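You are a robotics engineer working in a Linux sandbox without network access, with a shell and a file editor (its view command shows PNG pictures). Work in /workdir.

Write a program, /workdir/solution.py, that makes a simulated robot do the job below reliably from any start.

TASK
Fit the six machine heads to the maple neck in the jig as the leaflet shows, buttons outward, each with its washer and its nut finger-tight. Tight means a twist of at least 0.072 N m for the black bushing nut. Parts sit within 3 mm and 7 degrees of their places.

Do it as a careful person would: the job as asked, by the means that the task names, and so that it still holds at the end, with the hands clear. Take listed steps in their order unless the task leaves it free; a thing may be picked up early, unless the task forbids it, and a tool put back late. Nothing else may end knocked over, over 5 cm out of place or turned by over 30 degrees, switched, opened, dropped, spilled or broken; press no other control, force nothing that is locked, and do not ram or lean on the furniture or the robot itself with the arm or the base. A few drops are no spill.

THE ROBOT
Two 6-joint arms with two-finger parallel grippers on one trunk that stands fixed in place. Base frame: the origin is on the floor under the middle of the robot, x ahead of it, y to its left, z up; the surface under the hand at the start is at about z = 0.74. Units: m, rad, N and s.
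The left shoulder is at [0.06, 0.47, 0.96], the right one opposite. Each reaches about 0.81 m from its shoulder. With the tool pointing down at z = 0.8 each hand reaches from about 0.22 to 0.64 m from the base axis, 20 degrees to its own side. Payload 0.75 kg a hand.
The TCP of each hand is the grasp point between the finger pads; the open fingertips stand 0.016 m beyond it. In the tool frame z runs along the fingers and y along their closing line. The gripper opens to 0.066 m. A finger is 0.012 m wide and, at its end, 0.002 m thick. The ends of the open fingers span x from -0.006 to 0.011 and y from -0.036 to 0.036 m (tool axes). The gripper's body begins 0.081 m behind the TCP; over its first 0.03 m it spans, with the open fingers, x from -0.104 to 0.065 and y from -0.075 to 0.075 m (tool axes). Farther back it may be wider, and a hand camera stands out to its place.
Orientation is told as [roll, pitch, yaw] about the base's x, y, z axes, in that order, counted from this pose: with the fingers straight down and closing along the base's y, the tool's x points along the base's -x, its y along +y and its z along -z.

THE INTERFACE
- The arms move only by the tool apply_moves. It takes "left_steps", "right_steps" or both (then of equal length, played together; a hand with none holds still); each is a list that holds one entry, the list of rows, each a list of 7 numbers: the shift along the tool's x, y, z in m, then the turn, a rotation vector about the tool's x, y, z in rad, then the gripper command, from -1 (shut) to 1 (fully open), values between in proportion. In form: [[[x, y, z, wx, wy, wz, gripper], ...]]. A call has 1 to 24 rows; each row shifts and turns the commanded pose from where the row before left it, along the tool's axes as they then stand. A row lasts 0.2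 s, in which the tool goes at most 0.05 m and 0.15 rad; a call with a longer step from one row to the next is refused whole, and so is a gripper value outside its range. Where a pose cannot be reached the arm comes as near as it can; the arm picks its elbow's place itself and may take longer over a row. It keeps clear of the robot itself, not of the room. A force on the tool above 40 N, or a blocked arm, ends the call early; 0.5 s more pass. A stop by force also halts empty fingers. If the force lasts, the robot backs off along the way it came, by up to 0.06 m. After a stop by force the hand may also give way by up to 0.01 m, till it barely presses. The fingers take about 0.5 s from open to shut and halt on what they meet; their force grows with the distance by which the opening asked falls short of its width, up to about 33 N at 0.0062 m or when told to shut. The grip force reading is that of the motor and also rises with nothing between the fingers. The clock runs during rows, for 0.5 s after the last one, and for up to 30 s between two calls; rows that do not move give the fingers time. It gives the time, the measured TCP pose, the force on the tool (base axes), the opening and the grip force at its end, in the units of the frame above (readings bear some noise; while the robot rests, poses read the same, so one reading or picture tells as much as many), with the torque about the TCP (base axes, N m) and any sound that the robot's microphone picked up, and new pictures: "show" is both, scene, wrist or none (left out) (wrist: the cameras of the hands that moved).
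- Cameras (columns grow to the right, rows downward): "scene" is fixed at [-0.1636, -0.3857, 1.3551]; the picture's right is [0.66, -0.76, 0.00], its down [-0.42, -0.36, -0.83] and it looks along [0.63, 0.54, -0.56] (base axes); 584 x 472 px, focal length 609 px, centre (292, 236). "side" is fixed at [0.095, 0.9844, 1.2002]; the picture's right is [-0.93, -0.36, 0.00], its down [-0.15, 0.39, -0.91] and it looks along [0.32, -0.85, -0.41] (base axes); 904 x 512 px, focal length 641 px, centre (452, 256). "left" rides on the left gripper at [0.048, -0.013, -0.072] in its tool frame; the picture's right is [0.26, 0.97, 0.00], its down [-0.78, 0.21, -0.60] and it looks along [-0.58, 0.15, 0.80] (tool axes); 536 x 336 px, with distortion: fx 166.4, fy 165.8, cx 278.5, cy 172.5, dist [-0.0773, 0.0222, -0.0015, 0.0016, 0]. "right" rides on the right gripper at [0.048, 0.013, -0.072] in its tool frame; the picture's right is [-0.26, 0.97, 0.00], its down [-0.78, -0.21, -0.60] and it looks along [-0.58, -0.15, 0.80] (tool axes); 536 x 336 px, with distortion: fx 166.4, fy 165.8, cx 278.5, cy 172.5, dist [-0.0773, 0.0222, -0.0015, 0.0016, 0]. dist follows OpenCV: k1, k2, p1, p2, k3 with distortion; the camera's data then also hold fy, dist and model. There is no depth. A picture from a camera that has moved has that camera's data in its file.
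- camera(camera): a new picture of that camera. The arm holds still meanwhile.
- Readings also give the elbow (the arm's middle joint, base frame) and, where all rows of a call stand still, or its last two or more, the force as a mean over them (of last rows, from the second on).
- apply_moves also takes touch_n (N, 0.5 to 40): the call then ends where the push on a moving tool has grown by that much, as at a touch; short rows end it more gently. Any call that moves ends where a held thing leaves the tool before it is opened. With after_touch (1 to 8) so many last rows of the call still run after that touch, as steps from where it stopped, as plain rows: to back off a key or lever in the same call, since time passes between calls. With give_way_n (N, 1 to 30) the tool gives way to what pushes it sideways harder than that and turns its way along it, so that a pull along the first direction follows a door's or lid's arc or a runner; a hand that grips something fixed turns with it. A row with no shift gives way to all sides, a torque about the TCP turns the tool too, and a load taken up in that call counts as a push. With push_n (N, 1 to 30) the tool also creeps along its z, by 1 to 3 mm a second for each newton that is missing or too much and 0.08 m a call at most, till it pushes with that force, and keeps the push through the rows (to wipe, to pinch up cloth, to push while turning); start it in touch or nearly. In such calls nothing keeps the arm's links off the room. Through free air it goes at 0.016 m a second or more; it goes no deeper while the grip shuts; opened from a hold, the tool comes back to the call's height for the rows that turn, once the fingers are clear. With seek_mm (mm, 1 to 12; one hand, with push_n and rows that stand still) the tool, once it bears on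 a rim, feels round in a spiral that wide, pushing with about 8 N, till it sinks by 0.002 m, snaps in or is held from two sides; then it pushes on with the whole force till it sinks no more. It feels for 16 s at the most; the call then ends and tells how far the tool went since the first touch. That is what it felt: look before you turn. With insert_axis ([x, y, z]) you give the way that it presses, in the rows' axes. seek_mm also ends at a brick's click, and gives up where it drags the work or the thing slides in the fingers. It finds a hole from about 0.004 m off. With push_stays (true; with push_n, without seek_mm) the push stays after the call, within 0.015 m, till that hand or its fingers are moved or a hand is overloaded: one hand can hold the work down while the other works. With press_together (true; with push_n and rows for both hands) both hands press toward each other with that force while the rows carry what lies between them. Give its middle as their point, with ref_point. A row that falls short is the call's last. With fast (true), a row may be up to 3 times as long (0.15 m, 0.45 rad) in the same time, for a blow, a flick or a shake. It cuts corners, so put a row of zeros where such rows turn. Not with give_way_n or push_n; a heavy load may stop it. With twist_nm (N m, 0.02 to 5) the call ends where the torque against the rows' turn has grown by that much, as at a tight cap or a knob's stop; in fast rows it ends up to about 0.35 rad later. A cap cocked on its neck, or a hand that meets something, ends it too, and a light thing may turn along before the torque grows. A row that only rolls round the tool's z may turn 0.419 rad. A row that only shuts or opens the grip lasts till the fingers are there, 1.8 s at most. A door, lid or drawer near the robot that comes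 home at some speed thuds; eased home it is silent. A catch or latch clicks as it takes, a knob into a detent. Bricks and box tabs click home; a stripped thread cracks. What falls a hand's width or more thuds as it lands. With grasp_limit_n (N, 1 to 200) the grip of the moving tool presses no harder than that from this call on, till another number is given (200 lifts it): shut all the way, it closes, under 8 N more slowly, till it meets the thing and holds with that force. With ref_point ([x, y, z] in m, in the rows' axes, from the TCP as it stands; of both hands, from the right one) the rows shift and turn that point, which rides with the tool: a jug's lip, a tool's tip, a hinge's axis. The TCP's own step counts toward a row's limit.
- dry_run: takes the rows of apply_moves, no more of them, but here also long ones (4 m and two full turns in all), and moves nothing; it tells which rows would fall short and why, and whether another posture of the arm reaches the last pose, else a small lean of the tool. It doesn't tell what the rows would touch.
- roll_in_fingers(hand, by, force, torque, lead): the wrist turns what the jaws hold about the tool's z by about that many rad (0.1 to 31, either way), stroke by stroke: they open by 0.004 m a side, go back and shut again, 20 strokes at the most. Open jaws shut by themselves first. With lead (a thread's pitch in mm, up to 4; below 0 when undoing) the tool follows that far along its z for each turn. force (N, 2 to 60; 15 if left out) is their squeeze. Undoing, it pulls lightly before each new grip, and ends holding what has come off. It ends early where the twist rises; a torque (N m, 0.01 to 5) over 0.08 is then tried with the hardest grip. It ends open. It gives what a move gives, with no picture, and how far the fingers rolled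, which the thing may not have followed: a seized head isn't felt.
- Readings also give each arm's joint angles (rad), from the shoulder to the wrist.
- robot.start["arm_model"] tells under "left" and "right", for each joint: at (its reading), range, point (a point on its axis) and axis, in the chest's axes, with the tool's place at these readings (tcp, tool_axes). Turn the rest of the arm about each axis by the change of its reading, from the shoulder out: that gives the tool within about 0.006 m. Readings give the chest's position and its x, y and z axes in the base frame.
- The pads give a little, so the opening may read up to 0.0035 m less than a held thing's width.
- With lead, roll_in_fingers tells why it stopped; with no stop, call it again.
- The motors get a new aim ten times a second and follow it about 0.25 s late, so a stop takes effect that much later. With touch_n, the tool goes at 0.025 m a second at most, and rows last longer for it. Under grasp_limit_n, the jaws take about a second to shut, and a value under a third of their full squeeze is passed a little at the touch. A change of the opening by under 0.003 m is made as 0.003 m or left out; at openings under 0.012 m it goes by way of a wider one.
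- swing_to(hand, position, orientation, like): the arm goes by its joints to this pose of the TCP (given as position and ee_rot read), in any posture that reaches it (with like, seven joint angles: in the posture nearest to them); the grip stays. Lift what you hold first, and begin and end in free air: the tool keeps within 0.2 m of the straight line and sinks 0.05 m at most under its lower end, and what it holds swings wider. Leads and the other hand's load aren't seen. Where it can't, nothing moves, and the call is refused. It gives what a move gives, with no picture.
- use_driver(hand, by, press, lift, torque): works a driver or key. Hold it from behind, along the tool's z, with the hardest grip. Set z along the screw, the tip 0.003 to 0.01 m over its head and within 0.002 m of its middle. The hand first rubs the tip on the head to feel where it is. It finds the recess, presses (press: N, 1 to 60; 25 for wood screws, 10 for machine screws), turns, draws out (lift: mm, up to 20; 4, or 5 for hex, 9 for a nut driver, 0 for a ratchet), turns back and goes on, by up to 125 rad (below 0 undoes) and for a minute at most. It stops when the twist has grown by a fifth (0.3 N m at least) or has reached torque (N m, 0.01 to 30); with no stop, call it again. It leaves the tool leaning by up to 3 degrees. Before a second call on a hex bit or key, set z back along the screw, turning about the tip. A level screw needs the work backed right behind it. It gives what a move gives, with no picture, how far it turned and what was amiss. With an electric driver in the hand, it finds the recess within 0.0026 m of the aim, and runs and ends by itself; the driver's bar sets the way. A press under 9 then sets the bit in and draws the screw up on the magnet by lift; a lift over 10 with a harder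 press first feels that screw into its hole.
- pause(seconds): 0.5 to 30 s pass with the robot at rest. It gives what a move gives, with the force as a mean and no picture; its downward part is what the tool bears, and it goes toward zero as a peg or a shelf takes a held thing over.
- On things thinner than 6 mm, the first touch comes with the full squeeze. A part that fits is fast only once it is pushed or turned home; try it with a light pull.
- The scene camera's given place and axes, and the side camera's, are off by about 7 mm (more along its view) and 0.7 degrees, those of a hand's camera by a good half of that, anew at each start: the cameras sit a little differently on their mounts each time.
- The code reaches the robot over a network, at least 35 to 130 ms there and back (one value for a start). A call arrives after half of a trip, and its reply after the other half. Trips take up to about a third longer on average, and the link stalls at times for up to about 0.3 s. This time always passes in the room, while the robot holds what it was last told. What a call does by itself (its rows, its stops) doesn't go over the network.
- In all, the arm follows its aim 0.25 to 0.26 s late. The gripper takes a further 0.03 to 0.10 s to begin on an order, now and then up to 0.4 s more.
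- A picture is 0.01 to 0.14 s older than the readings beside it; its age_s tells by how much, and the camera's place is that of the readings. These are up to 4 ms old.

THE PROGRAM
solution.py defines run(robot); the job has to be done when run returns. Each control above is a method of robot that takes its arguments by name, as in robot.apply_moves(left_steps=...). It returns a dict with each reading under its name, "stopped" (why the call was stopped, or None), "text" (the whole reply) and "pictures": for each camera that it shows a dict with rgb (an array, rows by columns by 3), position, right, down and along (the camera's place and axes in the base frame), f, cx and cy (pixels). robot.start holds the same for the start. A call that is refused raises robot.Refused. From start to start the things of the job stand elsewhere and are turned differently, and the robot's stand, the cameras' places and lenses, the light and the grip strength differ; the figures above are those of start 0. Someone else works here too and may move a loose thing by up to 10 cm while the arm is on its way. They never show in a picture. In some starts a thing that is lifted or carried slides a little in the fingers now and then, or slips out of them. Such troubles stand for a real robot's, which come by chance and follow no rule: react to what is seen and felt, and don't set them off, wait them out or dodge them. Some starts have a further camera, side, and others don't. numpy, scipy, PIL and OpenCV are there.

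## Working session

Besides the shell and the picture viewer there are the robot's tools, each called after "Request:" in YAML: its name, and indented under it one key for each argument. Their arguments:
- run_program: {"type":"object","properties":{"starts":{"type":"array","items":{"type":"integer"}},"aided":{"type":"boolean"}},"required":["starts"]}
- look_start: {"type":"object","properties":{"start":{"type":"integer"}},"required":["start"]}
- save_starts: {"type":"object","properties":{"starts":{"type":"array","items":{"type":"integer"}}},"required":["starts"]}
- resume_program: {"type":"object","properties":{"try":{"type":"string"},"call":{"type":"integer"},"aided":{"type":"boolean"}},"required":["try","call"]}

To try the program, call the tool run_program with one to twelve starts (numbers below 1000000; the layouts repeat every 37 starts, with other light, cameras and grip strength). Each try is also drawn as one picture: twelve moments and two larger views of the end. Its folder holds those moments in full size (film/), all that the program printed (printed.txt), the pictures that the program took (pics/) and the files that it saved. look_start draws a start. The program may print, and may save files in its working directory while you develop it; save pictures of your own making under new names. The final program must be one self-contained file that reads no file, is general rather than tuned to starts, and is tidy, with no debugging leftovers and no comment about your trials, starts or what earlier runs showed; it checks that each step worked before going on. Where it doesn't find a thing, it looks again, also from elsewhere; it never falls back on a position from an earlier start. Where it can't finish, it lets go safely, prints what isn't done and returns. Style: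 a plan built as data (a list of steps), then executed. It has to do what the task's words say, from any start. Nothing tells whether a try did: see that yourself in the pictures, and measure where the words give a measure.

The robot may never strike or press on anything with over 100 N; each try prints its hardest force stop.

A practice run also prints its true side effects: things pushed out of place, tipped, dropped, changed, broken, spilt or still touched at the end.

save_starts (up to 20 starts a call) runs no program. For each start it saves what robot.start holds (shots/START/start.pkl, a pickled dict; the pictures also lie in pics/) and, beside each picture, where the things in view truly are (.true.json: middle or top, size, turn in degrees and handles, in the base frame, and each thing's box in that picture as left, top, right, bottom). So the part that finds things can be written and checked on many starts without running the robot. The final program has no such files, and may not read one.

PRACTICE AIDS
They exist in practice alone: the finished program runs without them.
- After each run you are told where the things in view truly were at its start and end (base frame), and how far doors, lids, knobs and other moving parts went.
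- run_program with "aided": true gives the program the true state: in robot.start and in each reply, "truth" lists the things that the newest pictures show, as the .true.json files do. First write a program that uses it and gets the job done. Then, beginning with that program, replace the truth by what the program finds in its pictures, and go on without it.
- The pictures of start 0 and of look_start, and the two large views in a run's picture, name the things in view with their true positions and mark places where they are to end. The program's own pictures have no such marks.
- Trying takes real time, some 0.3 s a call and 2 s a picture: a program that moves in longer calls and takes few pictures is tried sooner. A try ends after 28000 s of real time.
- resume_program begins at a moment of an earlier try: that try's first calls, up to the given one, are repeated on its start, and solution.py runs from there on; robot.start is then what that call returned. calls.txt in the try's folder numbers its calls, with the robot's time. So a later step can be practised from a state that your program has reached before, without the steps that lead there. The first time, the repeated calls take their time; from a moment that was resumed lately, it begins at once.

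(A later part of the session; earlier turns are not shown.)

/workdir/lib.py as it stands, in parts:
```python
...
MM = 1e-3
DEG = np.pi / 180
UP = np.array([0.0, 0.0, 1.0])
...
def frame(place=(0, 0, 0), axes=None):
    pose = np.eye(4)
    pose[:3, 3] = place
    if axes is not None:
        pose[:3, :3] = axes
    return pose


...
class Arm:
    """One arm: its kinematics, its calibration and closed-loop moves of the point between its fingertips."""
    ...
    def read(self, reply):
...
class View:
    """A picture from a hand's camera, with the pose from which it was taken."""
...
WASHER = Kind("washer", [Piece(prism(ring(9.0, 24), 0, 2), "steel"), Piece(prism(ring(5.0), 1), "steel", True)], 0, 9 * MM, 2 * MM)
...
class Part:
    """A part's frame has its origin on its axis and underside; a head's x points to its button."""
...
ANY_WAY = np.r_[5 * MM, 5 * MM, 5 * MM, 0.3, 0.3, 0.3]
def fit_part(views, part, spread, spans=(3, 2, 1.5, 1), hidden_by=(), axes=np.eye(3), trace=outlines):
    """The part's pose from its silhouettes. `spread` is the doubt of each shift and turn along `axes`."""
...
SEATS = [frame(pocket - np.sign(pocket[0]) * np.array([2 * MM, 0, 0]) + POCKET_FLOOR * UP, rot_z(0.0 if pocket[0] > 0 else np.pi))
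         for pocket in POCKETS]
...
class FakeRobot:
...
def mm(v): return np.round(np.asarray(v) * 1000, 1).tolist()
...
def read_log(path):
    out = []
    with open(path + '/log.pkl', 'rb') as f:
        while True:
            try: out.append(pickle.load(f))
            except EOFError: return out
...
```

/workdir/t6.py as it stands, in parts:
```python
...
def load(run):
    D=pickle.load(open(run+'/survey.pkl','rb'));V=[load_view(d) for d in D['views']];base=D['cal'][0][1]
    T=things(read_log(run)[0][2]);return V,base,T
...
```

```bash
cd /workdir; cat src/d_partsneck.py src/e_cell.py src/f_plan.py
```

```text
# ------------------------------------------------------------------------------------------------ the neck

HEADSTOCK = np.array([[-21.5, 103], [-24, 82], [-37, 62], [-36.5, -70], [-12, -92], [36.5, -78], [37, 62], [24, 82], [21.5, 103]])
FRETBOARD = np.array([[-27.5, 570], [-21, 106], [21, 106], [27.5, 570]])
DOTS = np.array([[0, 753 - 648 * 1.0297 / 2 ** (fret / 12)] for fret in (3, 5, 7, 9, 15, 17, 19, 21)])
HOLES = np.array([[x, y] for x in (22, -22) for y in (-42, 0, 42)])
HEADSTOCK_TOP, FRETBOARD_TOP = 14 * MM, 26 * MM
NECK = Kind("neck", [Piece(prism(HEADSTOCK[2:7], 0, 14))]
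            + [Piece(prism([[x, y + more] for x in (-27, 27) for more in (0, 50.5)], 0, 27)) for y in np.arange(62, 560, 50.5)], 2 * np.pi, 0.33, 27 * MM)


def border(corners, spacing):
    """Points along a polygon that runs counter-clockwise, with their outward normals."""
    points, normals = [], []
    for a, b in zip(corners, corners[1:]):
        count = max(1, int(np.linalg.norm(b - a) / spacing))
        points += [a + (b - a) * share for share in (np.arange(count) + 0.5) / count]
        normals += [unit(np.array([b[1] - a[1], a[0] - b[0], 0]))] * count
    return prism(points, 0), np.array(normals)


@functools.cache
def neck_edges():
    def circles(centres, radius, way):
        points = prism([centre + offset for centre in centres for offset in ring(radius, 12)], 0)
        return points, np.tile(prism(ring(way / MM, 12), 0), (len(centres), 1))

    return [("maple", HEADSTOCK_TOP, HEADSTOCK_TOP, *circles(HOLES, 5.0, -1)),
            ("white", FRETBOARD_TOP, FRETBOARD_TOP, *circles(DOTS, 3.0, 1)),
            ("maple", HEADSTOCK_TOP, HEADSTOCK_TOP, *border(HEADSTOCK[1:8], 6)),
            ("black", FRETBOARD_TOP, FRETBOARD_TOP - 6 * MM, *border(FRETBOARD[[2, 3, 0, 1]], 9))]


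def neck_outlines(view, _, pose, hidden_by=(), reach=1.0):
    """Like `outlines`, for the holes, the headstock's rim and the fretboard's sides up to `reach` along the neck."""
    for tone, top, bottom, points, outward in neck_edges():
        outward, rays = outward @ pose[:3, :3].T, view.pose[:3, 3] - apply(pose, points)
        points = points + np.where(np.sum(outward * rays, 1) > 0, bottom, top)[:, None] * UP
        shown = view.sees(apply(pose, points)) & (points[:, 1] < reach) & (rays[:, 2] / np.sum(rays ** 2, 1) > 1.6)
        if shown.any():
            yield tone, points[shown], *view.across(apply(pose, points[shown]), np.cross(outward[shown], pose[:3, 2]), outward[shown])


def headstock_pattern(local):
    """How bright the headstock, its holes and the fretboard's start look at these places."""
    x, y = local[..., 0] / MM, local[..., 1] / MM + 20
    near, far = (np.interp(y, *HEADSTOCK[side].T[::-1]) for side in (slice(4, None, -1), slice(4, None)))
    holes = np.min([np.hypot(x - a, y - b) for a, b in HOLES], 0) < 5
    return np.where((x > near) & (x < far) & (y < 105), np.where(holes, -0.5, 1.0), 0.0) - ((np.abs(x) < 22) & (y >= 105))


def spot_neck(views, xs, ys):
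    """Search the stretch of bench `xs` by `ys` for the headstock; gives the best match's score and the neck's pose."""
    step, best = xs[1] - xs[0], (0.0, None)
    rows, columns = int(0.06 / step), int(0.125 / step)
    grid = np.stack(np.meshgrid(np.arange(-rows, rows + 1), np.arange(-columns, columns + 1), indexing="ij"), -1) * step
    flats = [np.where(view.from_above(view.clear, xs, ys, HEADSTOCK_TOP), np.log(view.from_above(view.tones["maple"], xs, ys, HEADSTOCK_TOP) + 1), np.nan)
             for view in views]
    flats = [np.nan_to_num(flat, nan=np.nanmedian(flat)).astype(np.float32) for flat in flats if np.isfinite(flat).mean() > 0.1]
    for yaw in np.arange(-30, 31, 3) * DEG:
        pattern = cv2.GaussianBlur(headstock_pattern(grid @ rot_z(yaw)[:2, :2]).astype(np.float32), (0, 0), 1.5 * MM / step)
        for flat in flats:
            _, score, _, (j, i) = cv2.minMaxLoc(cv2.matchTemplate(flat + np.indices(flat.shape).sum(0).astype(np.float32) % 2 * 0.05, pattern, cv2.TM_CCOEFF_NORMED))
            if score > best[0]:
                best = (score, frame([xs[i + rows], ys[j + columns], 0], rot_z(yaw)) @ frame([0, -20 * MM, 0]))
    return best


def fit_neck(views, pose, spread):
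    """The neck's pose from its edges, working outward from the headstock."""
    for reach, spans in ((0.15, (4, 3)), (0.3, (4, 3)), (1.0, (4, 3, 2, 1.5))):
        neck = fit_part(views, Part(NECK, pose), spread, spans, axes=pose[:3, :3], trace=functools.partial(neck_outlines, reach=reach))
        pose = neck.pose
    return neck


NECK_TIP, NECK_BALANCE, NECK_WEIGHT = -0.092, 0.265, 6.3


def lying(point, toward, at=0.0):
    """The neck's pose with its underside running from `point`, which lies `at` along it, toward `toward`."""
    length = unit(np.subtract(toward, point))
    width = unit(np.cross(length, UP))
    return frame(point - at * length, np.array([width, length, np.cross(width, length)]).T)
# ---------------------------------------------------------------------------------------------- the cell

TRAVEL_HEIGHT, HOVER = 0.115, 0.03


class Cell:
    """Both arms, calibrated against the jig, and their ways across the bench."""

    def __init__(self, robot):
        self.robot = robot
        self.arms = [Arm(robot, "left"), Arm(robot, "right")]
        self.sightings, self.mounts, self.parked = [], {}, set()
        self.views = []

    def other(self, arm):
        return self.arms[1 - self.arms.index(arm)]

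    def nearer(self, place):
        return min(self.arms, key=lambda arm: np.linalg.norm(place - arm.root))

    def park(self, arm):
        if arm not in self.parked:
            self.travel(arm, frame(arm.root * [1, 1, 0] + [0.3, -0.1 * np.sign(arm.shoulder[1]), 0.26], hand_axes(0.0)), yields=False)
            self.parked.add(arm)

    def rise(self, arm, height):
        """Straight up, drawing in toward the shoulder where the arm's reach asks for it."""
        pose = arm.pose
        if pose[2, 3] < height - 5 * MM:
            first = shifted(pose, min(HOVER, height - pose[2, 3]) * UP)
            arm.move(self.within_reach(arm, first, 0.02), self.within_reach(arm, shifted(pose, (height - pose[2, 3]) * UP)), stride=0.02)

    @staticmethod
    def within_reach(arm, pose, slack=-0.02):
        inward = unit((arm.root - pose[:3, 3]) * [1, 1, 0])
        for way in np.arange(0, 0.1, MM):
            if arm.solve(shifted(pose, way * inward), slack) is not None:
                return shifted(pose, way * inward)
        return pose

    def travel(self, arm, goal, height=TRAVEL_HEIGHT, yields=True, **options):
        """Up, across by the joints and down to `goal`; the other arm makes room first."""
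        if yields:
            self.park(self.other(arm))
        self.parked.discard(arm)
        self.rise(arm, height)
        above = self.within_reach(arm, shifted(goal, max(0.0, height - goal[2, 3]) * UP))
        path = arm.arc(arm.joints_for(above), height - 5 * MM)
        if goal[2, 3] < height:
            path += path[-1:] + arm.line([goal], 0.02, start=path[-1])
        if arm.follow(path, **options):
            raise Setback(f"the {arm.side} arm was stopped on its way: {arm.reply['stopped']}")

    def vantage(self, arm, target, distance, swing=0.0, tilt=0.0, aside=0.0):
        """A reachable pose from which the camera has `target` clear of the fingers."""
        sight = unit(np.array([-0.2, aside, 1.0]))
        heading = heading_of(target - arm.root)
        options = itertools.product(np.arange(tilt, 49 * DEG, 3 * DEG), (1.0, 0.75, 0.5, 0.25, 0.0), np.arange(0, 0.2, 0.015))
        for lean, share, back in sorted(options, key=lambda o: o[0] + abs(swing) * (1 - o[1]) + 8 * o[2]):
            axes = hand_axes(heading + swing * share, lean)
            camera = target - axes @ sight * (distance + back)
            pose = frame(camera - axes @ (arm.mount[:3, 3] - TCP_TO_TIPS[:3, 3]), axes)
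            pose[2, 3] = max(pose[2, 3], 0.075)
            if arm.solve(pose) is not None:
                return pose
        raise Setback(f"the {arm.side} camera cannot look at {np.round(target, 3)}")

    def snap(self, arm, pose, **options):
        self.travel(arm, pose, rest=3, look=True, **options)
        return arm.seen()

    def find_jig(self):
        """Look over the bench until the plate is seen, and move the frame's origin under it."""
        for (x, tilt), (arm, y) in itertools.product([(0.36, 8), (0.44, 22), (0.3, 0)], zip(self.arms[::-1], (-0.12, 0.12))):
            view = self.snap(arm, frame([x, y, 0.25], hand_axes(0.0, tilt * DEG)))
            score, plate = spot_plate(view, np.arange(0.25, 0.8, 2 * MM), np.arange(-0.4, 0.4, 2 * MM))
            if score > 0.75 and fit_plate(view, inverse(plate) @ view.pose):
                for each in self.arms:
                    each.base = inverse(plate) @ each.base
                return
        raise Setback("the jig's plate is not in sight")

    def sight_plate(self, view, doubt):
        """Add the view to the calibration if it shows the plate within `doubt` of where it is expected."""
        score, plate = spot_plate(view, np.arange(-0.06 - doubt, 0.06 + doubt, 2 * MM), np.arange(-0.084 - doubt, 0.084 + doubt, 2 * MM))
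        fit = fit_plate(view, inverse(plate) @ view.pose) if score > 0.6 else None
        if fit:
            self.sightings.append((view, *fit))
        return bool(fit)

    def calibrate(self):
        looks = [(0.26, 0, 10, 0.0, 66), (0.22, 70, 5, 0.0, 40), (0.27, 35, 35, -0.2, 20), (0.20, 0, 0, 0.15, 66),
                 (0.24, -35, 35, 0.2, 30), (0.22, -75, 5, 0.0, 50), (0.30, -50, 20, -0.2, 14), (0.20, 10, 42, 0.0, 66)]
        for arm in self.arms[::-1]:
            views = []
            for distance, swing, tilt, aside, opening in looks:
                arm.opening = opening * MM
                views.append(self.snap(arm, self.vantage(arm, PLATE_TOP * UP, distance, swing * DEG, tilt * DEG, aside), height=0.075))
            if sum(self.sight_plate(view, 0.03) for view in views) < 5:
                raise Setback(f"the {arm.side} camera does not make out the plate")
            self.mounts[arm] = fit_fingers(views)
            self.views += views
        calibrate(self.arms, self.sightings, self.mounts)
        for view in self.views:
            view.locate()

    def look_at(self, place, distance=0.21, swing=0.0, arm=None):
        arm = arm or self.nearer(place)
        arm.opening = FULL_OPENING
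        return self.snap(arm, self.vantage(arm, np.asarray(place, float), distance, swing), height=0.1)



# ------------------------------------------------------------------------------------------ choosing grips

def slab(x0, x1, y0, y1, top):
    return np.array([[x, y, top] for x in (x0, x1) for y in (y0, y1)])


BOARD_TOP, POCKET_FLOOR, REST_TOP, REST_FRONT, REST_BACK = 8 * MM, 12 * MM, 24 * MM, 0.515, 0.56
FIXTURES = [slab(-0.043, 0.043, 0.07, 0.572, BOARD_TOP),       # the jig's board,
            slab(-0.051, 0.051, -0.077, 0.077, PLATE_TOP),     # its pocket plate
            slab(-0.041, 0.041, REST_FRONT, REST_BACK, REST_TOP),          # and its heel rest
            slab(-0.170, -0.160, -0.108, 0.188, 8 * MM),       # the rail along the bench's front
            slab(-0.25, 0.3, 0.695, 0.84, 0.04)]               # the parts of another job


class Ground:
    """How high things stand on the bench, widened by a narrow, a fair and a wide margin."""
    STEP, CORNER, SHAPE = 1.5 * MM, np.array([-0.5, -0.45]), (580, 880)
    MARGINS, PRICES = (1.5 * MM, 4.5 * MM, 9 * MM), (np.inf, 2.5, 0.6)

    def __init__(self, blocks):
        heights = np.full(self.SHAPE, -1, np.float32)
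        for block in sorted(blocks, key=lambda block: block[:, 2].max()):
            cv2.fillConvexPoly(heights, cv2.convexHull(self.cells(block)[:, ::-1].copy()), float(block[:, 2].max()))
        sizes = [2 * round(margin / self.STEP) + 1 for margin in self.MARGINS]
        self.levels = [cv2.dilate(heights, cv2.getStructuringElement(cv2.MORPH_ELLIPSE, (size, size))) for size in sizes]

    def cells(self, points):
        return np.clip(np.round((points[:, :2] - self.CORNER) / self.STEP), 0, np.array(self.SHAPE) - 1).astype(np.int32)

    def crowding(self, points):
        cells = tuple(self.cells(points).T)
        for level, margin, price in zip(self.levels, self.MARGINS, self.PRICES):
            if (level[cells] + min(0.6 * margin, 2.5 * MM) > points[:, 2]).any():
                return price
        return 0.0


@functools.cache
def hand_points(*openings):
    """Points on the fingers, the gripper's face and the camera, in the frame of the fingertips."""
    points = [[x, y, -0.093] for x in np.linspace(-0.107, 0.063, 18) for y in np.linspace(-0.076, 0.076, 16)]
    points += [[0.055, y, -0.084] for y in np.linspace(-0.035, 0.035, 8)]
    for opening, side, back in itertools.product(openings, (-1, 1), np.array([0, 3, 7, 12, 18, 25, 33, 42, 52, 64, 78]) * MM):
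        a, b, c, d = finger_corners(opening, side, back)[4:]
        count = 3 + int(back / 0.012)
        points += [*np.linspace(a, b, count), *np.linspace(c, d, count), *np.linspace(a, c, count)[1:-1], *np.linspace(b, d, count)[1:-1]]
    return np.array(points)


Grip = namedtuple("Grip", "opening width lowest")
GRIPS = {HEAD.name: Grip(24 * MM, 7.8 * MM, 15.5 * MM), WASHER.name: Grip(27 * MM, 15.6 * MM, 0.0), NUT.name: Grip(25 * MM, 13 * MM, 1.0 * MM)}
HEADINGS, TILTS = np.arange(0, 360, 7.5) * DEG, np.arange(0, 49, 6) * DEG
TIP_HALF = 4.93 * MM


def grip_pose(kind, place, heading, tilt):
    """The fingertips' pose for taking a part that stands at `place`. Flat parts are taken with the tips' low corners."""
    back = {HEAD.name: 0.0, NUT.name: 0.4, WASHER.name: 0.75}[kind.name] * TIP_HALF * min(1.0, tilt / (18 * DEG))
    lift = GRIPS[kind.name].lowest + TIP_HALF * np.sin(tilt)
    return frame(place + lift * UP + back * np.cos(tilt) * along(heading), hand_axes(heading, tilt))


def strain(arm, pose):
    """How badly the arm is placed for fine work at `pose`."""
    q = arm.solve(pose)
    if q is None or arm.solve(shifted(pose, HOVER * UP)) is None:
        return np.inf
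    return 5 * max(0.0, 0.7 - q[2]) + 8 * max(0.0, q[1] - 1.08) + 3 * max(0.0, 0.5 - q[4]) + 0.1 * abs(q[5]) + 0.1 * abs(q[3]) + 4 * max(0.0, abs(q[5]) - 2.7)


def grip_costs(arm, kind, place, ground, headings=HEADINGS):
    """The cost of each tilt (rows) and heading (columns) of the hand at a part that stands at `place`."""
    grip, costs = GRIPS[kind.name], np.full((len(TILTS), len(headings)), np.inf)
    points = hand_points(grip.opening, grip.width)
    for (i, tilt), (j, heading) in itertools.product(enumerate(TILTS), enumerate(headings)):
        pose = grip_pose(kind, place, heading, tilt)
        cost = strain(arm, pose)
        if cost < np.inf:
            costs[i, j] = cost + ground.crowding(apply(pose, points)) + 2.0 * tilt ** 2 + 0.5 * tilt
    return costs


Carry = namedtuple("Carry", "cost arm tilt heading target")
Carry.__doc__ = "Take a part with `arm` at this `tilt` and `heading`, and put it at the pose `target`."


def best_carry(arm, kind, pose, taking, target, leaving):
    """Join the costs of `taking` a part at `pose` and of `leaving` it at `target`."""
    turn = heading_of(target[:, 0]) - heading_of(pose[:, 0])
    if kind is HEAD:
        leaving = np.roll(leaving, -int(round(turn / HEADINGS[1])), axis=1)
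        leaving = np.maximum(leaving, (np.roll(leaving, 1, axis=1) + np.roll(leaving, -1, axis=1)) / 2)
    else:
        leaving = leaving.min(1, keepdims=True)
    costs = taking + leaving
    if kind is NUT:
        costs = np.where(np.abs(wrap(HEADINGS - heading_of(pose[:, 0]), NUT.period)) <= HEADINGS[1] / 2 + 1e-9, costs, np.inf)
    i, j = np.unravel_index(costs.argmin(), costs.shape)
    return Carry(costs[i, j], arm, TILTS[i], HEADINGS[j], target)



def neck_hold(spot, pitch, roll):
    """The fingertips' pose on the neck, in its frame: leaning by `pitch` toward the headstock and by `roll` across."""
    height = max(9 * MM, 1.5 * MM + 32 * MM * np.sin(roll) + TIP_HALF * np.sin(pitch))
    return frame([(19 * MM - height) * np.tan(roll), spot, height], rot_y(-roll) @ hand_axes(-np.pi / 2, pitch))


def best_hold(arm, ground, spots, pitches, course):
    """The hold that suits all of the neck's `course`: (pose, where along the neck it is propped, whether it rises)."""
    def cost(spot, pitch, roll):
        hold, total = neck_hold(spot, pitch, roll), 0.5 * pitch + 6 * roll ** 2 + roll
        for pose, prop, rises in course:
            tips = pose @ hold
            q = arm.solve(tips)
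            if q is None:
                return np.inf
            torque = 15 * wrist_reach(q) + borne(spot, prop) * np.hypot(*(tips[:3, 3] - arm.root)[:2])
            total += (min(strain(arm, tips), 6) + min(ground.crowding(apply(tips, hand_points(0.05))), 30)) / len(course)
            total += 2 * max(0.0, torque - (10.6 if rises else 11.6)) ** 2
        return total

    options = itertools.product(spots, pitches * DEG, np.arange(0, 25, 3) * DEG)
    price, choice = min((cost(*option), option) for option in options)
    if price == np.inf:
        raise Setback("the neck is out of reach")
    log('hold', round(price, 2), choice[0], round(choice[1] / DEG), round(choice[2] / DEG))
    return neck_hold(*choice)


def borne(spot, prop):
    """The part of the neck's weight that a hand at `spot` bears while the neck is propped at `prop`."""
    return NECK_WEIGHT * (NECK_BALANCE - prop) / (spot - prop)


NECK_SHIFT, HEEL_LANE, OVER_POSTS = 0.12, 0.095, 0.076


def heel_course(neck):
    """The neck's way while its heel is drawn along the jig and laid on the rest; the headstock trails on the bench."""
    length = 0.6
    tip = apply(neck, [0, NECK_TIP, 0]) * [1, 1, 0]
    heel, end = apply(neck, [0, NECK_TIP + length, 0]) * [1, 1, 0], NECK_SHIFT + NECK_TIP + length - 0.012
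    beside = max(heel[1], end - 0.035)
    course = [(neck, NECK_TIP, False)]
    for goal in np.array([[min(heel[0], HEEL_LANE + 0.02), heel[1], 0.008], [HEEL_LANE, beside, 0.010], [HEEL_LANE, beside, 0.048],
                          [-0.018, end, 0.048], [-0.018, end, 0.027]]):
        for point in np.linspace(heel, goal, 12):
            tip = (point - length * unit(point - tip)) * [1, 1, 0]
        course.append((lying(tip, goal, NECK_TIP), NECK_TIP, goal[2] > 0.04))
        heel = goal
    return course


def headstock_course(neck):
    """The neck's way from beside the plate to over the posts, while its heel slides on the rest."""
    x, y, z = neck[:3, 3]
    prop = apply(neck, [0, (REST_BACK - y) / neck[1, 1], 0]) * [1, 1, 0] + REST_TOP * UP
    out = max(x, 0.094)
    return [(neck, REST_FRONT - y, False), (lying([out, y, z + 2 * MM], prop + 2 * MM * UP), REST_FRONT - y, False),
            (lying([out, y, OVER_POSTS], prop), REST_BACK - y, True), (lying([0, y, OVER_POSTS], prop), REST_BACK - y, True),
            (lying([0, 0, OVER_POSTS], [0, REST_BACK, REST_TOP]), REST_BACK, False)]
```

```bash
cd /workdir; cat src/g_job.py src/h_neck.py devtools.py exp.py build.sh
```

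```text
# ------------------------------------------------------------------------------------------------- the job

SEATS = [frame(pocket - np.sign(pocket[0]) * np.array([2 * MM, 0, 0]) + POCKET_FLOOR * UP, rot_z(0.0 if pocket[0] > 0 else np.pi))
         for pocket in POCKETS]
SURVEY = [(-0.13, 0.6), (-0.13, 0.44), (0.05, 0.4), (-0.13, 0.28), (0.05, 0.18), (-0.13, 0.12), (-0.13, -0.02), (-0.11, -0.14), (0.06, -0.12)]
BENCH_X, BENCH_Y = np.arange(-0.25, 0.17, 1.25 * MM), np.arange(-0.23, 0.69, 1.25 * MM)


def blocks_of(part):
    return [apply(part.pose, piece.corners) for piece in part.kind.pieces if not piece.hole]


class Job(Cell):
    """What is known of the parts, and the steps that fit them."""

    def __init__(self, robot):
        super().__init__(robot)
        self.loose, self.fitted, self.neck = [], {}, None

    def survey(self):
        self.views += [self.look_at([x, y, 0]) for x, y in SURVEY]
        self.loose = find_parts(self.views, BENCH_X, BENCH_Y)
        self.find_neck(self.views)

    def ground(self, without=None):
        trunk = apply(self.arms[0].base, slab(-0.1, 0.175, -0.7, 0.7, 0.84))
        parts = [part for part in [*self.loose, *self.fitted.values(), self.neck] if part and part is not without]
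        return Ground(FIXTURES + [trunk] + [block for part in parts for block in blocks_of(part)])

    def relocate(self, part, view, radius=7 * MM):
        score, pose = seek(view, part, radius, (-0.1, 0.0, 0.1) if part.kind.period else (0.0,))
        found = fit_part([view], Part(part.kind, pose), ON_BENCH * [1, 1, 2, 1, 1, 1])
        if found.quality < 0.55:
            raise Setback(f"the {part.kind.name} is not where it was")
        part.pose, part.quality = found.pose, found.quality

    def take(self, part, carry):
        """Pick the part up; gives its pose in the frame of the fingertips."""
        arm, kind, grip, yaw = carry.arm, part.kind, GRIPS[part.kind.name], part.yaw
        floor = part.place[2] if part.place[2] > 5 * MM else 0.0

        def goal():
            heading = carry.heading + (wrap(part.yaw - yaw) if kind is HEAD else wrap(part.yaw - carry.heading, kind.period) if kind is NUT else 0)
            return grip_pose(kind, np.r_[part.place[:2], floor], heading, carry.tilt)

        arm.opening = grip.opening
        above = self.snap(arm, shifted(goal(), (HOVER + 8 * MM * (kind is HEAD)) * UP))
        self.relocate(part, above)
        log('hover', mm(part.place), round(part.quality, 2))
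        for height in (HOVER - 5 * MM, 10 * MM, 4 * MM):
            arm.move(shifted(goal(), height * UP), stride=0.005)
            log('  glide', mm(arm.pose[:3, 3] - goal()[:3, 3] - height * UP))
        arm.move(goal(), stride=0.002, free=False)
        log('  glide', mm(arm.pose[:3, 3] - goal()[:3, 3]))
        near = arm.look()
        found = fit_part([above, near], part, ON_BENCH * [0.3, 0.3, 2, 1, 1, 0.2], spans=(2, 1.5, 1))
        log('near', mm(found.place - part.place), round(found.quality, 2))
        part.pose = found.pose
        width = arm.grip(0.0)
        held = inverse(arm.pose) @ part.pose
        log('gripped', mm(width), mm(arm.pose[:3, 3] - goal()[:3, 3]), mm(held[:3, 3]))
        held[1, 3] = 0.0
        if abs(width - grip.width) > 2 * MM:
            arm.grip(grip.opening)
            raise Setback(f"the fingers missed the {kind.name}")
        self.loose.remove(part)
        return held

    def in_hand(self, arm, kind, held, view):
        """The held part's pose in the frame of the fingertips, as the view shows it."""
        fingers = [apply(view.tips, finger_corners(view.width, side, 0.04)) for side in (-1, 1)]
        part = fit_part([view], Part(kind, view.tips @ held), np.r_[0.4, 0.1, 0.4, 10, 20, 20] * MM, axes=view.tips[:3, :3], hidden_by=fingers)
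        log('in hand', mm(untwist(inverse(held) @ inverse(view.tips) @ part.pose)), round(part.quality, 2))
        return inverse(view.tips) @ part.pose, part.quality

    def seat_head(self, index):
        seat, options = SEATS[index], []
        for arm in self.arms:
            leaving = grip_costs(arm, HEAD, seat[:3, 3], self.ground())
            for head in [part for part in self.loose if part.kind is HEAD]:
                taking = grip_costs(arm, HEAD, head.place * [1, 1, 0], self.ground(without=head))
                options.append((best_carry(arm, HEAD, head.pose, taking, seat, leaving), head))
        carry, head = min(options, key=lambda option: option[0].cost)
        log('carry', index, round(carry.cost, 1), carry.arm.side, round(carry.tilt / DEG), round(carry.heading / DEG), mm(head.place))
        arm = carry.arm
        held = self.take(head, carry)
        view = self.snap(arm, shifted(seat @ inverse(held), 0.02 * UP))
        held, _ = self.in_hand(arm, HEAD, held, view)
        goal = seat @ inverse(held)
        arm.move(shifted(goal, 8 * MM * UP), stride=0.004)
        arm.settle(shifted(goal, 7 * MM * UP), across=0.45 * MM, turn=0.7 * DEG)
        miss = lambda: mm(untwist(inverse(seat) @ arm.pose @ held) * [1, 1, 1, .0573, .0573, .0573])
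        log('above', miss())
        arm.move(shifted(goal, -2 * MM * UP), stride=0.002, free=False)
        log('down', miss())
        for radius in (1.0 * MM, 1.6 * MM, 2.2 * MM):
            if (arm.pose @ held)[2, 3] < POCKET_FLOOR + 1.5 * MM:
                break
            turns = np.linspace(0, 4 * np.pi, 20)
            arm.move(*[shifted(seat @ frame(axes=rot_z(2 * DEG * np.sin(1.5 * t))) @ inverse(held), radius * along(t) - 3 * MM * UP) for t in turns], shifted(goal, -2 * MM * UP), free=False)
            log('wiggled', miss())
        self.in_hand(arm, HEAD, held, arm.look())
        arm.grip(GRIPS[HEAD.name].opening)
        head.pose = seat
        self.fitted[HEAD.name, index] = head
        low = arm.look()
        self.rise(arm, 0.075)
        seen = fit_part([low, arm.look()], Part(HEAD._replace(pieces=head_pieces(3.5)), seat), ANY_WAY)
        log('seated?', mm(untwist(inverse(seat) @ seen.pose) * [1, 1, 1, .0573, .0573, .0573]), round(seen.quality, 2))

    # The neck is too heavy for an outstretched arm, so one end of it always stays propped.

    def find_neck(self, views):
        score, pose = spot_neck(views, np.arange(-0.07, 0.33, 2 * MM), np.arange(-0.4, 0.4, 2 * MM))
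        if score > 0.6:
            tip, prop = apply(pose, [[0, NECK_TIP, 0], [0, (REST_FRONT - pose[1, 3]) / pose[1, 1], 0]])
            propped = abs(prop[0]) < 0.045
            neck = fit_neck(views, lying(tip, prop + REST_TOP * propped * UP, NECK_TIP), np.r_[5 * MM, 5 * MM, 2 * MM, 0.005, 0.01, 0.05])
            log('neck', round(score, 2), mm(untwist(neck.pose)), round(neck.quality, 2))
            if neck.quality > 0.6:
                self.neck = neck
                return
        raise Setback("the neck is not in sight")

    def look_for_neck(self):
        self.find_neck([self.look_at(apply(self.neck.pose, [-0.02, 0.03, 0]), 0.22, arm=self.arms[0] if self.neck.place[1] > -0.03 else None)])

    def grasp_neck(self, arm, hold):
        arm.opening = FULL_OPENING
        view = self.snap(arm, shifted(self.neck.pose @ hold, 0.045 * UP))
        seen = fit_part([view], self.neck, np.r_[5 * MM, 5 * MM, 2 * MM, 0.002, 0.002, 0.01], (8, 6, 4, 3, 2), axes=self.neck.pose[:3, :3], trace=neck_outlines)
        log('hover', mm(untwist(inverse(self.neck.pose @ frame(hold[:3, 3])) @ seen.pose @ frame(hold[:3, 3]))), round(seen.quality, 2))
        if seen.quality < 0.5:
            raise Setback("the neck is not where it was")
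        self.neck.pose = shifted(self.neck.pose, (seen.pose @ hold - self.neck.pose @ hold)[:3, 3] * [1, 1, 0.5])
        goal = self.neck.pose @ hold
        for height in (25 * MM, 8 * MM):
            arm.move(shifted(goal, height * UP), stride=0.005)
        arm.move(goal, stride=0.002, free=False)
        width = arm.grip(0.0, force=200)
        log('gripped', mm(width), mm(arm.pose[:3, 3] - goal[:3, 3]))
        if not 0.036 < width < 0.06:
            self.release_neck(arm)
            raise Setback("the fingers missed the neck")

    def carry_neck(self, arm, hold, course, stride=0.008):
        for pose, prop, _ in course:
            arm.load = borne(hold[1, 3], prop)
            stopped = arm.move(pose @ hold, stride=stride)
            log('  carried', mm(arm.pose[:3, 3] - (pose @ hold)[:3, 3]), mm(rotvec(arm.pose[:3, :3] @ (pose @ hold)[:3, :3].T)), np.round(arm.efforts(), 1), round(np.linalg.norm(arm.reply['left_ft_force'])), mm(arm.width), stopped)
            if stopped or np.linalg.norm((arm.pose - pose @ hold)[:3, 3]) > 0.012 or arm.width < 0.036:
                raise Setback("the neck did not follow")

    def release_neck(self, arm):
        arm.load = 0.0
        arm.move(arm.pose)
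        arm.grip(FULL_OPENING)
        self.rise(arm, 0.1)

    def rest_heel(self):
        arm = self.arms[0]
        self.look_for_neck()
        hold = best_hold(arm, self.ground(without=self.neck), (0.44, 0.48, 0.52), np.arange(0, 41, 8), heel_course(self.neck.pose))
        self.grasp_neck(arm, hold)
        course = heel_course(self.neck.pose)
        self.carry_neck(arm, hold, course[1:])
        self.neck.pose = course[-1][0]
        self.release_neck(arm)
        self.look_for_neck()

    def watch_headstock(self, eye, guess):
        view = eye.look()
        spread = np.r_[8 * MM, 8 * MM, 8 * MM, 0.01, 0.03, 0.03]
        starts = [shifted(guess, np.array([x, y, 0]) * MM) for x in (0, -4, 4) for y in (0, -4, 4)]
        best = Part(NECK, guess)
        for start in starts:
            seen = fit_part([view], Part(NECK, start), spread, (5, 4, 3, 2, 1.5), trace=functools.partial(neck_outlines, reach=0.15))
            best = max(best, seen, key=lambda part: part.quality)
            if best.quality > 0.8:
                break
        log('  seen', mm(untwist(best.pose)), 'expected', mm(best.place - guess[:3, 3]), round(best.quality, 2))
        if best.quality < 0.6:
            raise Setback("the headstock is not in sight")
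        return best.pose

    def lower_neck(self):
        arm, eye = self.arms
        course = headstock_course(self.neck.pose)
        hold = best_hold(arm, self.ground(without=self.neck), (0.17, 0.2, 0.23), np.arange(20, 41, 5), course)
        self.grasp_neck(arm, hold)
        course = headstock_course(self.neck.pose)
        hold = inverse(self.neck.pose) @ arm.pose
        eye.opening = FULL_OPENING
        self.travel(eye, self.vantage(eye, np.array([0.01, 0.0, 0.075]), 0.17, -0.5, aside=0.3), height=0.15, yields=False)
        for pose, prop, rises in course[1:]:
            self.carry_neck(arm, hold, [(pose, prop, rises)])
            if rises:
                hold = inverse(self.watch_headstock(eye, arm.pose @ inverse(hold))) @ arm.pose
        save_state(self, 'over')
        for height in (0.07, 0.066, 0.066, 0.056, 0.05, 0.04, 0.03, 0.021):
            seen = self.watch_headstock(eye, arm.pose @ inverse(hold))
            hold = inverse(seen) @ arm.pose
            heel = apply(seen, [0, REST_BACK, 0])
            goal = lying([0, 0, height], [heel[0], REST_BACK, REST_TOP]) @ hold
            arm.move(goal, stride=0.003, free=height > 0.06)
            if height > 0.06:
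                arm.settle(goal, across=0.6 * MM, turn=0.5 * DEG, tries=4)
            log(height, 'heel', mm(heel), mm(arm.pose[:3, 3] - goal[:3, 3]), np.round(arm.efforts(), 1), arm.reply['stopped'])
        self.watch_headstock(eye, arm.pose @ inverse(hold))
        self.release_neck(arm)
        self.neck.pose = self.watch_headstock(eye, frame(REST_TOP * UP))
from scipy.optimize import least_squares
import pickle, time, os, sys, traceback
np.set_printoptions(precision=1, suppress=True, linewidth=200)
class FakeRobot:
    def __init__(self, start): self.start = start
def mm(v): return np.round(np.asarray(v) * 1000, 1).tolist()
def dump_view(v): return dict(rgb=v.rgb.astype(np.uint8), focal=v.focal, centre=v.centre, dist=v.dist, side=v.arm.side, q=v.q, width=v.width, pose=v.pose, tips=v.tips)
def load_view(d, arms=None):
    v = View.__new__(View); v.__dict__.update(d); v.arm = arms[d['side']] if arms else None; return v
class Recorder:
    """wraps the robot, logs every call and reply"""
    def __init__(self, robot):
        self._r, self.start, self.Refused, self.n = robot, robot.start, robot.Refused, 0
        self._f = open('log.pkl', 'wb'); pickle.dump(('start', {}, dict(robot.start)), self._f)
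    def __getattr__(self, name):
        def call(**kw):
            r = getattr(self._r, name)(**kw); self.n += 1; self.last = r
            pickle.dump((name, kw, dict(r)), self._f); self._f.flush(); return r
        return call
def read_log(path):
    out = []
    with open(path + '/log.pkl', 'rb') as f:
        while True:
            try: out.append(pickle.load(f))
            except EOFError: return out
class Replay:
    class Refused(Exception): pass
    def __init__(self, path):
        self.log = read_log(path); self.start = self.log[0][2]; self.n = 0
    def __getattr__(self, name):
        def call(**kw):
            self.n += 1
            if self.n >= len(self.log): raise SystemExit('end of log')
            assert self.log[self.n][0] == name, (self.n, name)
            self.last = self.log[self.n][2]; return self.last
        return call
def things(reply):
    T = reply['truth']; return T['things'] if isinstance(T, dict) else T
def dev_cell(robot, cal='/workdir/v/cal0.pkl'):
    c = Cell(robot)
    for a, (e, b) in zip(c.arms, pickle.load(open(cal, 'rb'))): a.errors, a.base = e, b
    return c
def true_of(c, T, word, near):
    t = min((t for t in T if word in t['name']), key=lambda t: np.hypot(*(np.array(t['centre'][:2]) - near)))
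    return apply(c.arms[0].base, np.array(t['centre']) + [.0007, .0015, .0008]), t['yaw'] * DEG
ROBOT=[None]
def log(*a): print(f"[{getattr(ROBOT[0],'n',0)}]",*a)
def record(robot):
    if not isinstance(robot,Replay): robot=Recorder(robot)
    ROBOT[0]=robot; return robot
def save_state(job,name):
    d=dict(cal=[(a.errors,a.base,a.lead,a.opening) for a in job.arms],loose=[(p.kind.name,p.pose) for p in job.loose],fitted={k:p.pose for k,p in job.fitted.items()},neck=job.neck and job.neck.pose,parked=[a.side for a in job.parked],model=job.robot.start['arm_model'],n=ROBOT[0].n)
    pickle.dump(d,open(name+'.pkl','wb'));log('saved',name)
def load_state(robot,path):
    d=pickle.load(open(path,'rb'));robot.start.setdefault('arm_model',d['model']);job=Job(robot);K={k.name:k for k in(HEAD,WASHER,NUT)}
    for a,c in zip(job.arms,d['cal']):a.errors,a.base,a.lead,a.opening=c
    job.loose=[Part(K[k],p) for k,p in d['loose']];job.fitted={k:Part(K[k[0]],p) for k,p in d['fitted'].items()};job.neck=None if d['neck'] is None else Part(NECK,d['neck']);job.parked={a for a in job.arms if a.side in d['parked']}
    return job
POSTS=[s[:3,3]*[1,1,0] for s in SEATS]
def pick(j,kind,post,tilt=None):
    options=[]
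    for arm in j.arms:
        leaving=grip_costs(arm,kind,post+.04*UP,j.ground())
        for part in [p for p in j.loose if p.kind is kind]:
            taking=grip_costs(arm,kind,part.place*[1,1,0],j.ground(without=part))
            if tilt is not None:taking[np.abs(TILTS-tilt*DEG)>.01]=np.inf
            options.append((best_carry(arm,kind,part.pose,taking,frame(post),leaving),part,leaving))
    carry,part,leaving=min(options,key=lambda o:o[0].cost);arm=carry.arm
    heading=HEADINGS[leaving[list(TILTS).index(carry.tilt)].argmin()]
    log('carry',kind.name,round(carry.cost,1),arm.side,round(carry.tilt/DEG),round(carry.heading/DEG),round(heading/DEG),mm(part.place))
    grip=GRIPS[kind.name];arm.opening=grip.opening
    def goal():
        h=carry.heading+(wrap(part.yaw-carry.heading+np.pi/6*0,kind.period) if kind is NUT else 0)
        return grip_pose(kind,part.place*[1,1,0],h,carry.tilt)
    above=j.snap(arm,shifted(goal(),HOVER*UP));j.relocate(part,above);log('hover',mm(part.place),round(part.quality,2))
    for height in(22*MM,9*MM,4*MM):arm.move(shifted(goal(),height*UP),stride=.005)
    arm.settle(shifted(goal(),3*MM*UP),across=.9*MM,turn=2*DEG,tries=3)
    arm.move(shifted(goal(),-1*MM*UP),stride=.002,free=False)
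    log('down',mm(arm.pose[:3,3]-goal()[:3,3]),np.round(arm.efforts(),1))
    arm.play([arm.q+arm.lead+[0,.008,0,0,0,0]]*3,free=False,look=True)
    log('press',mm(arm.pose[:3,3]-goal()[:3,3]),np.round(arm.efforts(),1))
    near=arm.seen();found=fit_part([near],part,ON_BENCH*[.3,.3,2,1,1,.2],spans=(2,1.5,1));log('near',mm(found.place-part.place),round(found.quality,2));part.pose=found.pose
    w=arm.grip(0.,force=200);held=inverse(arm.pose)@part.pose;log('gripped',mm(w),mm(held[:3,3]));held[1,3]=0
    j.loose.remove(part)
    turn=heading-heading_of(-arm.pose[:,0]+arm.pose[:,2]*np.sin(carry.tilt))
    axes=rot_z(turn)@part.pose[:3,:3]
    view=j.snap(arm,frame(post+.075*UP,axes)@inverse(held))
    held,_=j.in_hand(arm,kind,held,view)
    seen=fit_part([view],Part(NECK,frame(REST_TOP*UP)),np.r_[3*MM,3*MM,2*MM,.005,.005,.01],(4,3,2,1.5),trace=functools.partial(neck_outlines,reach=.15))
    log('neck',mm(untwist(seen.pose)),round(seen.quality,2))
    return arm,part,held,axes
def run(robot):
    j=load_state(record(robot),'/workdir/runs/016_start0/lowered.pkl');j.neck.pose=frame(REST_TOP*UP)
    for index,tilt,z in((3,0,.049),(0,24,.049),(4,42,.042)):
        post=POSTS[index]
        arm,part,held,axes=pick(j,WASHER,post,tilt)
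        at=lambda z:frame(post+z*UP,axes)@inverse(held)
        arm.move(at(.064),stride=.004);arm.settle(at(.063),across=.6*MM,tries=5)
        arm.move(at(z),stride=.003,free=False);log('at',mm((arm.pose@held)[:3,3]-post));arm.look()
        arm.grip(.024);arm.look();j.rise(arm,.075);arm.look()
        part.pose=frame(post+.038*UP);j.fitted[WASHER.name,index]=part
    save_state(j,'washers')
    post=POSTS[3]
    arm,part,held,axes=pick(j,NUT,post,0)
    at=lambda z:frame(post+z*UP,axes)@inverse(held)
    arm.move(at(.064),stride=.004);arm.settle(at(.063),across=.5*MM,tries=6)
    arm.move(at(.051),stride=.003,free=False);log('at',mm((arm.pose@held)[:3,3]-post));arm.look()
    pickle.dump((held,axes,arm.side),open('held.pkl','wb'));save_state(j,'nut')
    arm.move(at(.044),stride=.002,free=False);log('at',mm((arm.pose@held)[:3,3]-post),arm.efforts());arm.look()
    for k in range(3):
        r=robot.roll_in_fingers(hand=arm.side,by=6.3,force=10,torque=.09,lead=1.0);arm.read(r);log(r['t'],mm(arm.pose[:3,3]-post),mm(arm.width),r['text'][r['text'].index('chest axes')+60:])
        robot.camera(camera=arm.side)
#!/bin/bash
# build.sh [exp file]: lib.py for offline use; solution.py = lib + devtools + experiment
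cd /workdir; cat src/*.py devtools.py > lib.py
if [ -n "$1" ]; then cat lib.py $1 > solution.py; else cat src/*.py > solution.py; fi
python3 -m py_compile solution.py
```

```bash
cd /workdir; ls runs/017_start0 runs/017_start0/pics | head -80; cat runs/017_start0/printed.txt | head -50; cat mont.py
```

```text
runs/017_start0:
calls.txt
film
film.png
log.pkl
pics
printed.txt
solution.py

runs/017_start0/pics:
327_side.json
327_side.png
332_right.json
332_right.png
337_right.json
337_right.png
340_right.json
340_right.png
344_right.json
344_right.png
346_right.json
346_right.png
348_right.json
348_right.png
350_right.json
350_right.png
357_right.json
357_right.png
360_right.json
360_right.png
368_right.json
368_right.png
370_right.json
370_right.png
372_right.json
372_right.png
376_left.json
376_left.png
[0] carry washer 2.5 right 0 52 45 [-90.3, -68.0, -0.5]
[4] hover [-89.2, -67.4, -2.9] 0.88
[8] down [0.5, -0.0, -0.0] [ 0.1 -2.3 -0.2]
[9] press [0.7, -0.1, -0.0] [ 0.1 -5.4 -0.4]
[9] near [1.1, 0.6, -1.1] 0.89
[10] gripped 15.5 [-0.2, 3.3, 3.8]
[12] in hand [0.0, -0.0, -0.0, 0.0, 0.0, 0.0] 0.0
[12] neck [-0.3, -1.3, 24.8, -0.2, -1.7, 9.1] 0.4
[15] at [0.3, 1.1, 53.4]
[20] carry washer 3.7 right 24 98 45 [-129.8, 143.1, 0.2]
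[22] hover [-130.4, 144.0, -2.2] 0.88
[27] down [0.1, -1.5, -0.5] [ 0.2 -2.3  0.4]
[28] press [1.4, -0.5, -0.4] [-0.4 -3.5 -0.8]
[28] near [-0.1, 0.4, 0.2] 0.91
[29] gripped 15.1 [3.4, 1.7, 2.5]
[31] in hand [-0.1, 0.4, 1.0, 41.3, 15.9, -0.6] 0.91
[31] neck [1.4, -1.0, 25.1, 4.8, -1.2, 3.0] 0.63
[38] at [0.2, -0.1, 47.4]
[43] carry washer 5.9 left 42 0 338 [-91.5, -2.6, -0.2]
Traceback (most recent call last):
  File "solution.py", line 1452, in run
    arm,part,held,axes=pick(j,WASHER,post,tilt)
                       ~~~~^^^^^^^^^^^^^^^^^^^^
  File "solution.py", line 1431, in pick
    above=j.snap(arm,shifted(goal(),HOVER*UP));j.relocate(part,above);log('hover',mm(part.place),round(part.quality,2))
                                               ~~~~~~~~~~^^^^^^^^^^^^
  File "solution.py", line 1179, in relocate
    raise Setback(f"the {part.kind.name} is not where it was")
<run_path>.Setback: the washer is not where it was
import sys
from PIL import Image, ImageDraw
def mont(files,out,cols=2,scale=1.5,crop=None):
    ims=[]
    for f in files:
        im=Image.open(f).convert('RGB') if isinstance(f,str) else Image.fromarray(f)
        if crop: im=im.crop(crop)
        im=im.resize((int(im.width*scale),int(im.height*scale)),Image.BICUBIC)
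        if isinstance(f,str): ImageDraw.Draw(im).text((3,3),f.split('/')[-1],fill=(255,0,0))
        ims.append(im)
    w=max(i.width for i in ims);h=max(i.height for i in ims)
    W=Image.new('RGB',(w*cols,h*((len(ims)+cols-1)//cols)))
    for j,im in enumerate(ims): W.paste(im,((j%cols)*w,(j//cols)*h))
    W.save(out)
if __name__=='__main__':
    crop=eval(sys.argv[3]); mont(sys.argv[4:],'v/a.png',int(sys.argv[1]),float(sys.argv[2]),crop)
```

```bash
cd /workdir; P=runs/017_start0/pics; python3 mont.py 3 3 "(180,90,380,240)" $P/337_right.png $P/340_right.png $P/344_right.png $P/346_right.png $P/348_right.png $P/360_right.png $P/368_right.png $P/370_right.png $P/372_right.png
```

```text
(no output)
```

View /workdir/v/a.png

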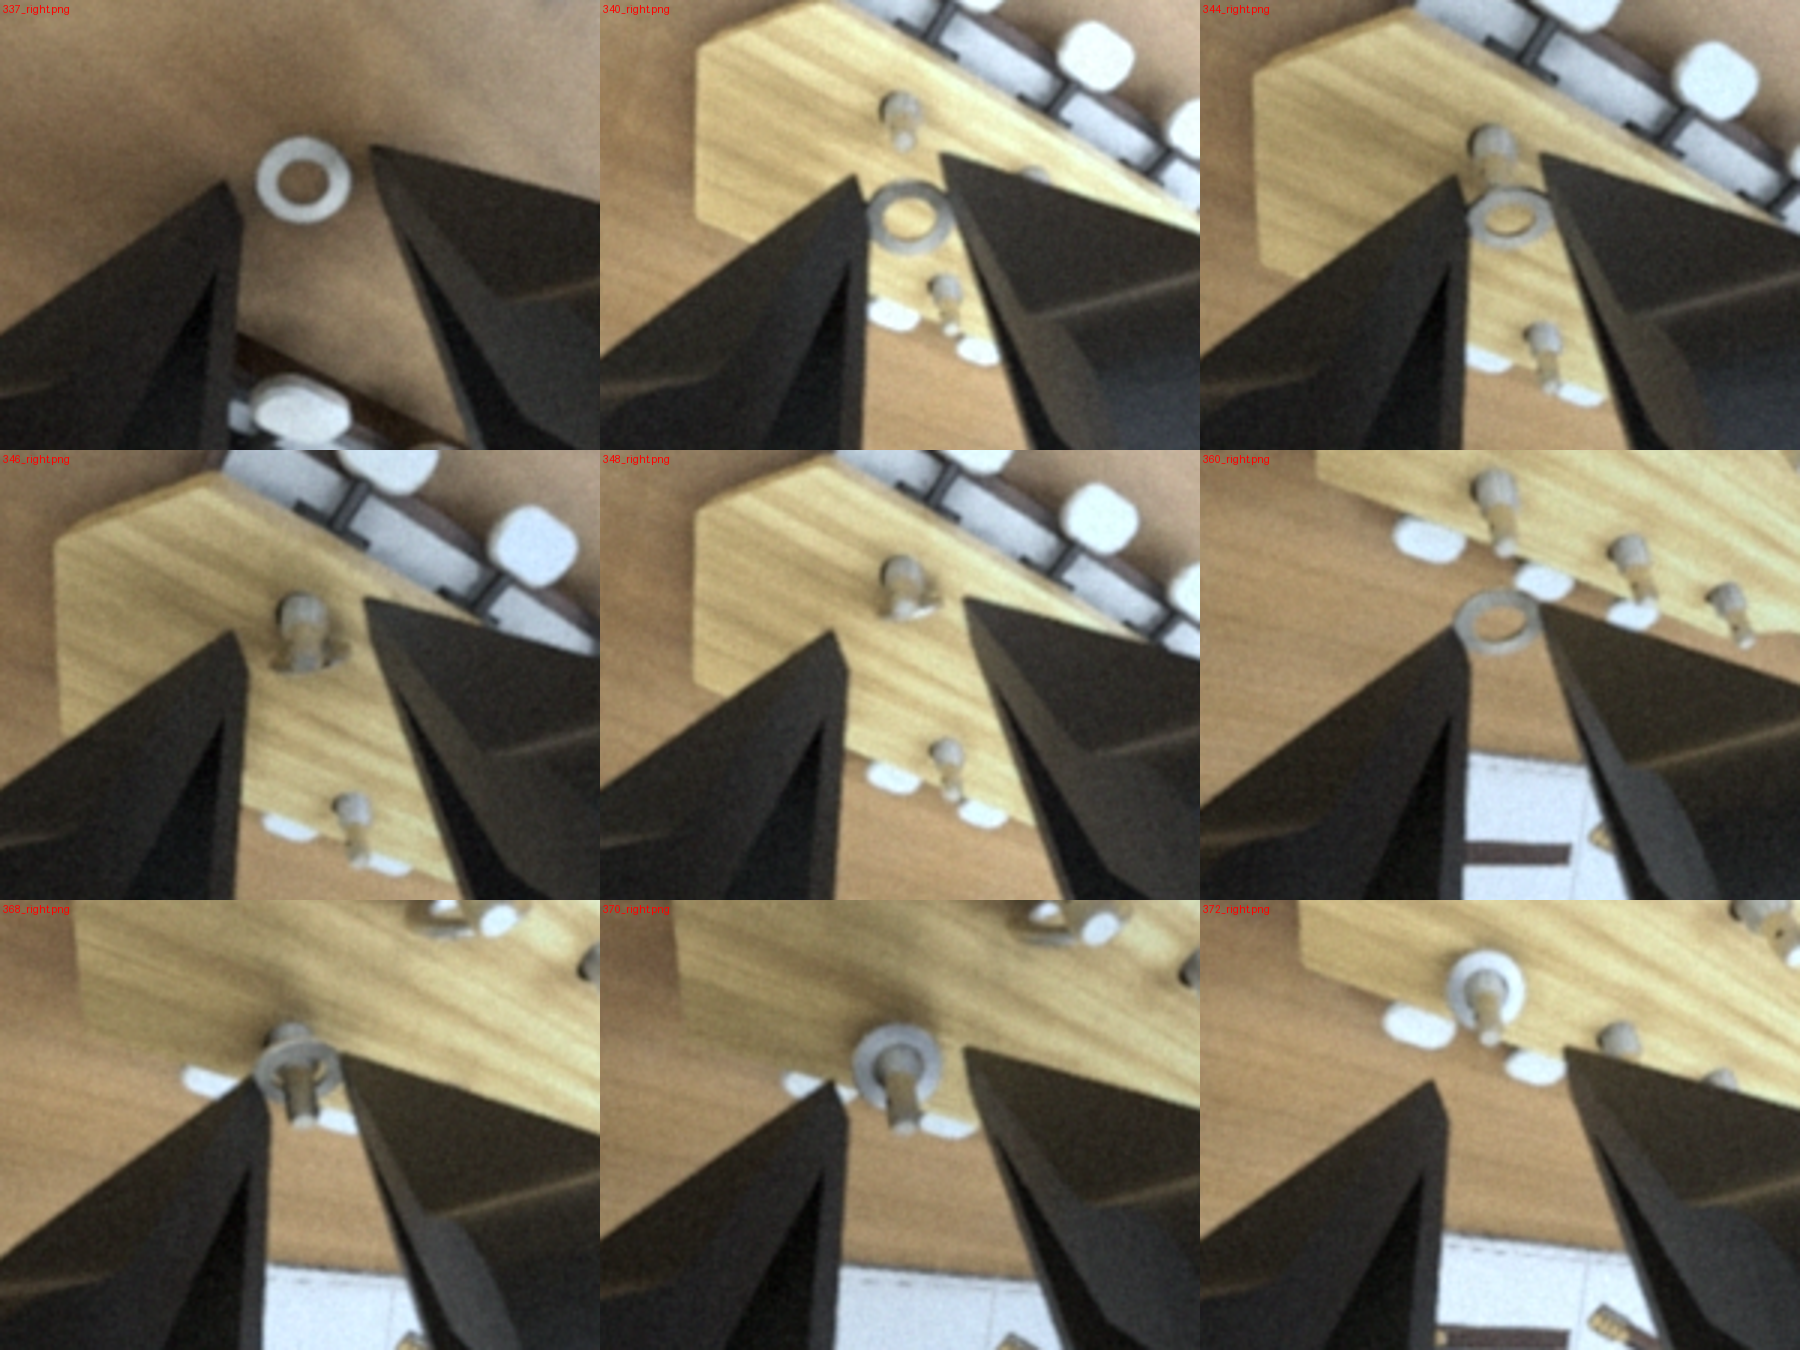

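```bash
cd /workdir; cat > t16.py <<'E'
from lib import *
import sys
L=read_log('runs/017_start0')
d=pickle.load(open('runs/016_start0/lowered.pkl','rb'))
R=FakeRobot(L[0][2]);R.start.setdefault('arm_model',d['model'])
arms={}
for s,c in zip(('left','right'),d['cal']):
    a=Arm(R,s);a.errors,a.base=c[:2];arms[s]=a
V={}
for n,(name,kw,r) in enumerate(L):
    if n and r.get('pictures'):
        for s in r['pictures']:
            if s in arms: arms[s].read(r);V[n]=View(r['pictures'][s],arms[s])
print(list(V))
post=SEATS[0][:3,3]*[1,1,0]
ks=list(V)
for z in (38,41,44):
    p=fit_part([V[k] for k in ks[-3:-1]],Part(WASHER,frame(post+z*MM*UP)),ANY_WAY)
    print(mm(p.place-post),p.lean/DEG,p.quality)
E
python3 t16.py; tail -5 runs/017_start0/calls.txt; grep -i -o '"name": "[^"]*"[^}]*' runs/017_start0/*.json 2>/dev/null | head; ls runs/017_start0/film
```

```text
[4, 9, 12, 16, 18, 20, 22, 28, 31, 39, 41, 43, 47]
[1.3, 0.9, 37.8] 14.865681893819174 0.2909090909090909
[0.0, 0.3, 43.6] 15.95353539718697 0.5
[0.3, 0.2, 43.8] 20.059242454903917 0.47101449275362317
322 666.0 s apply_moves
323 668.0 s apply_moves
324 672.6 s apply_moves
325 678.0 s apply_moves
326 681.9 s apply_moves
00_493s.png
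01_520s.png
02_520s.png
03_549s.png
04_578s.png
05_578s.png
06_613s.png
07_613s.png
08_645s.png
09_682s.png
10_682s.png
11_682s.png
```

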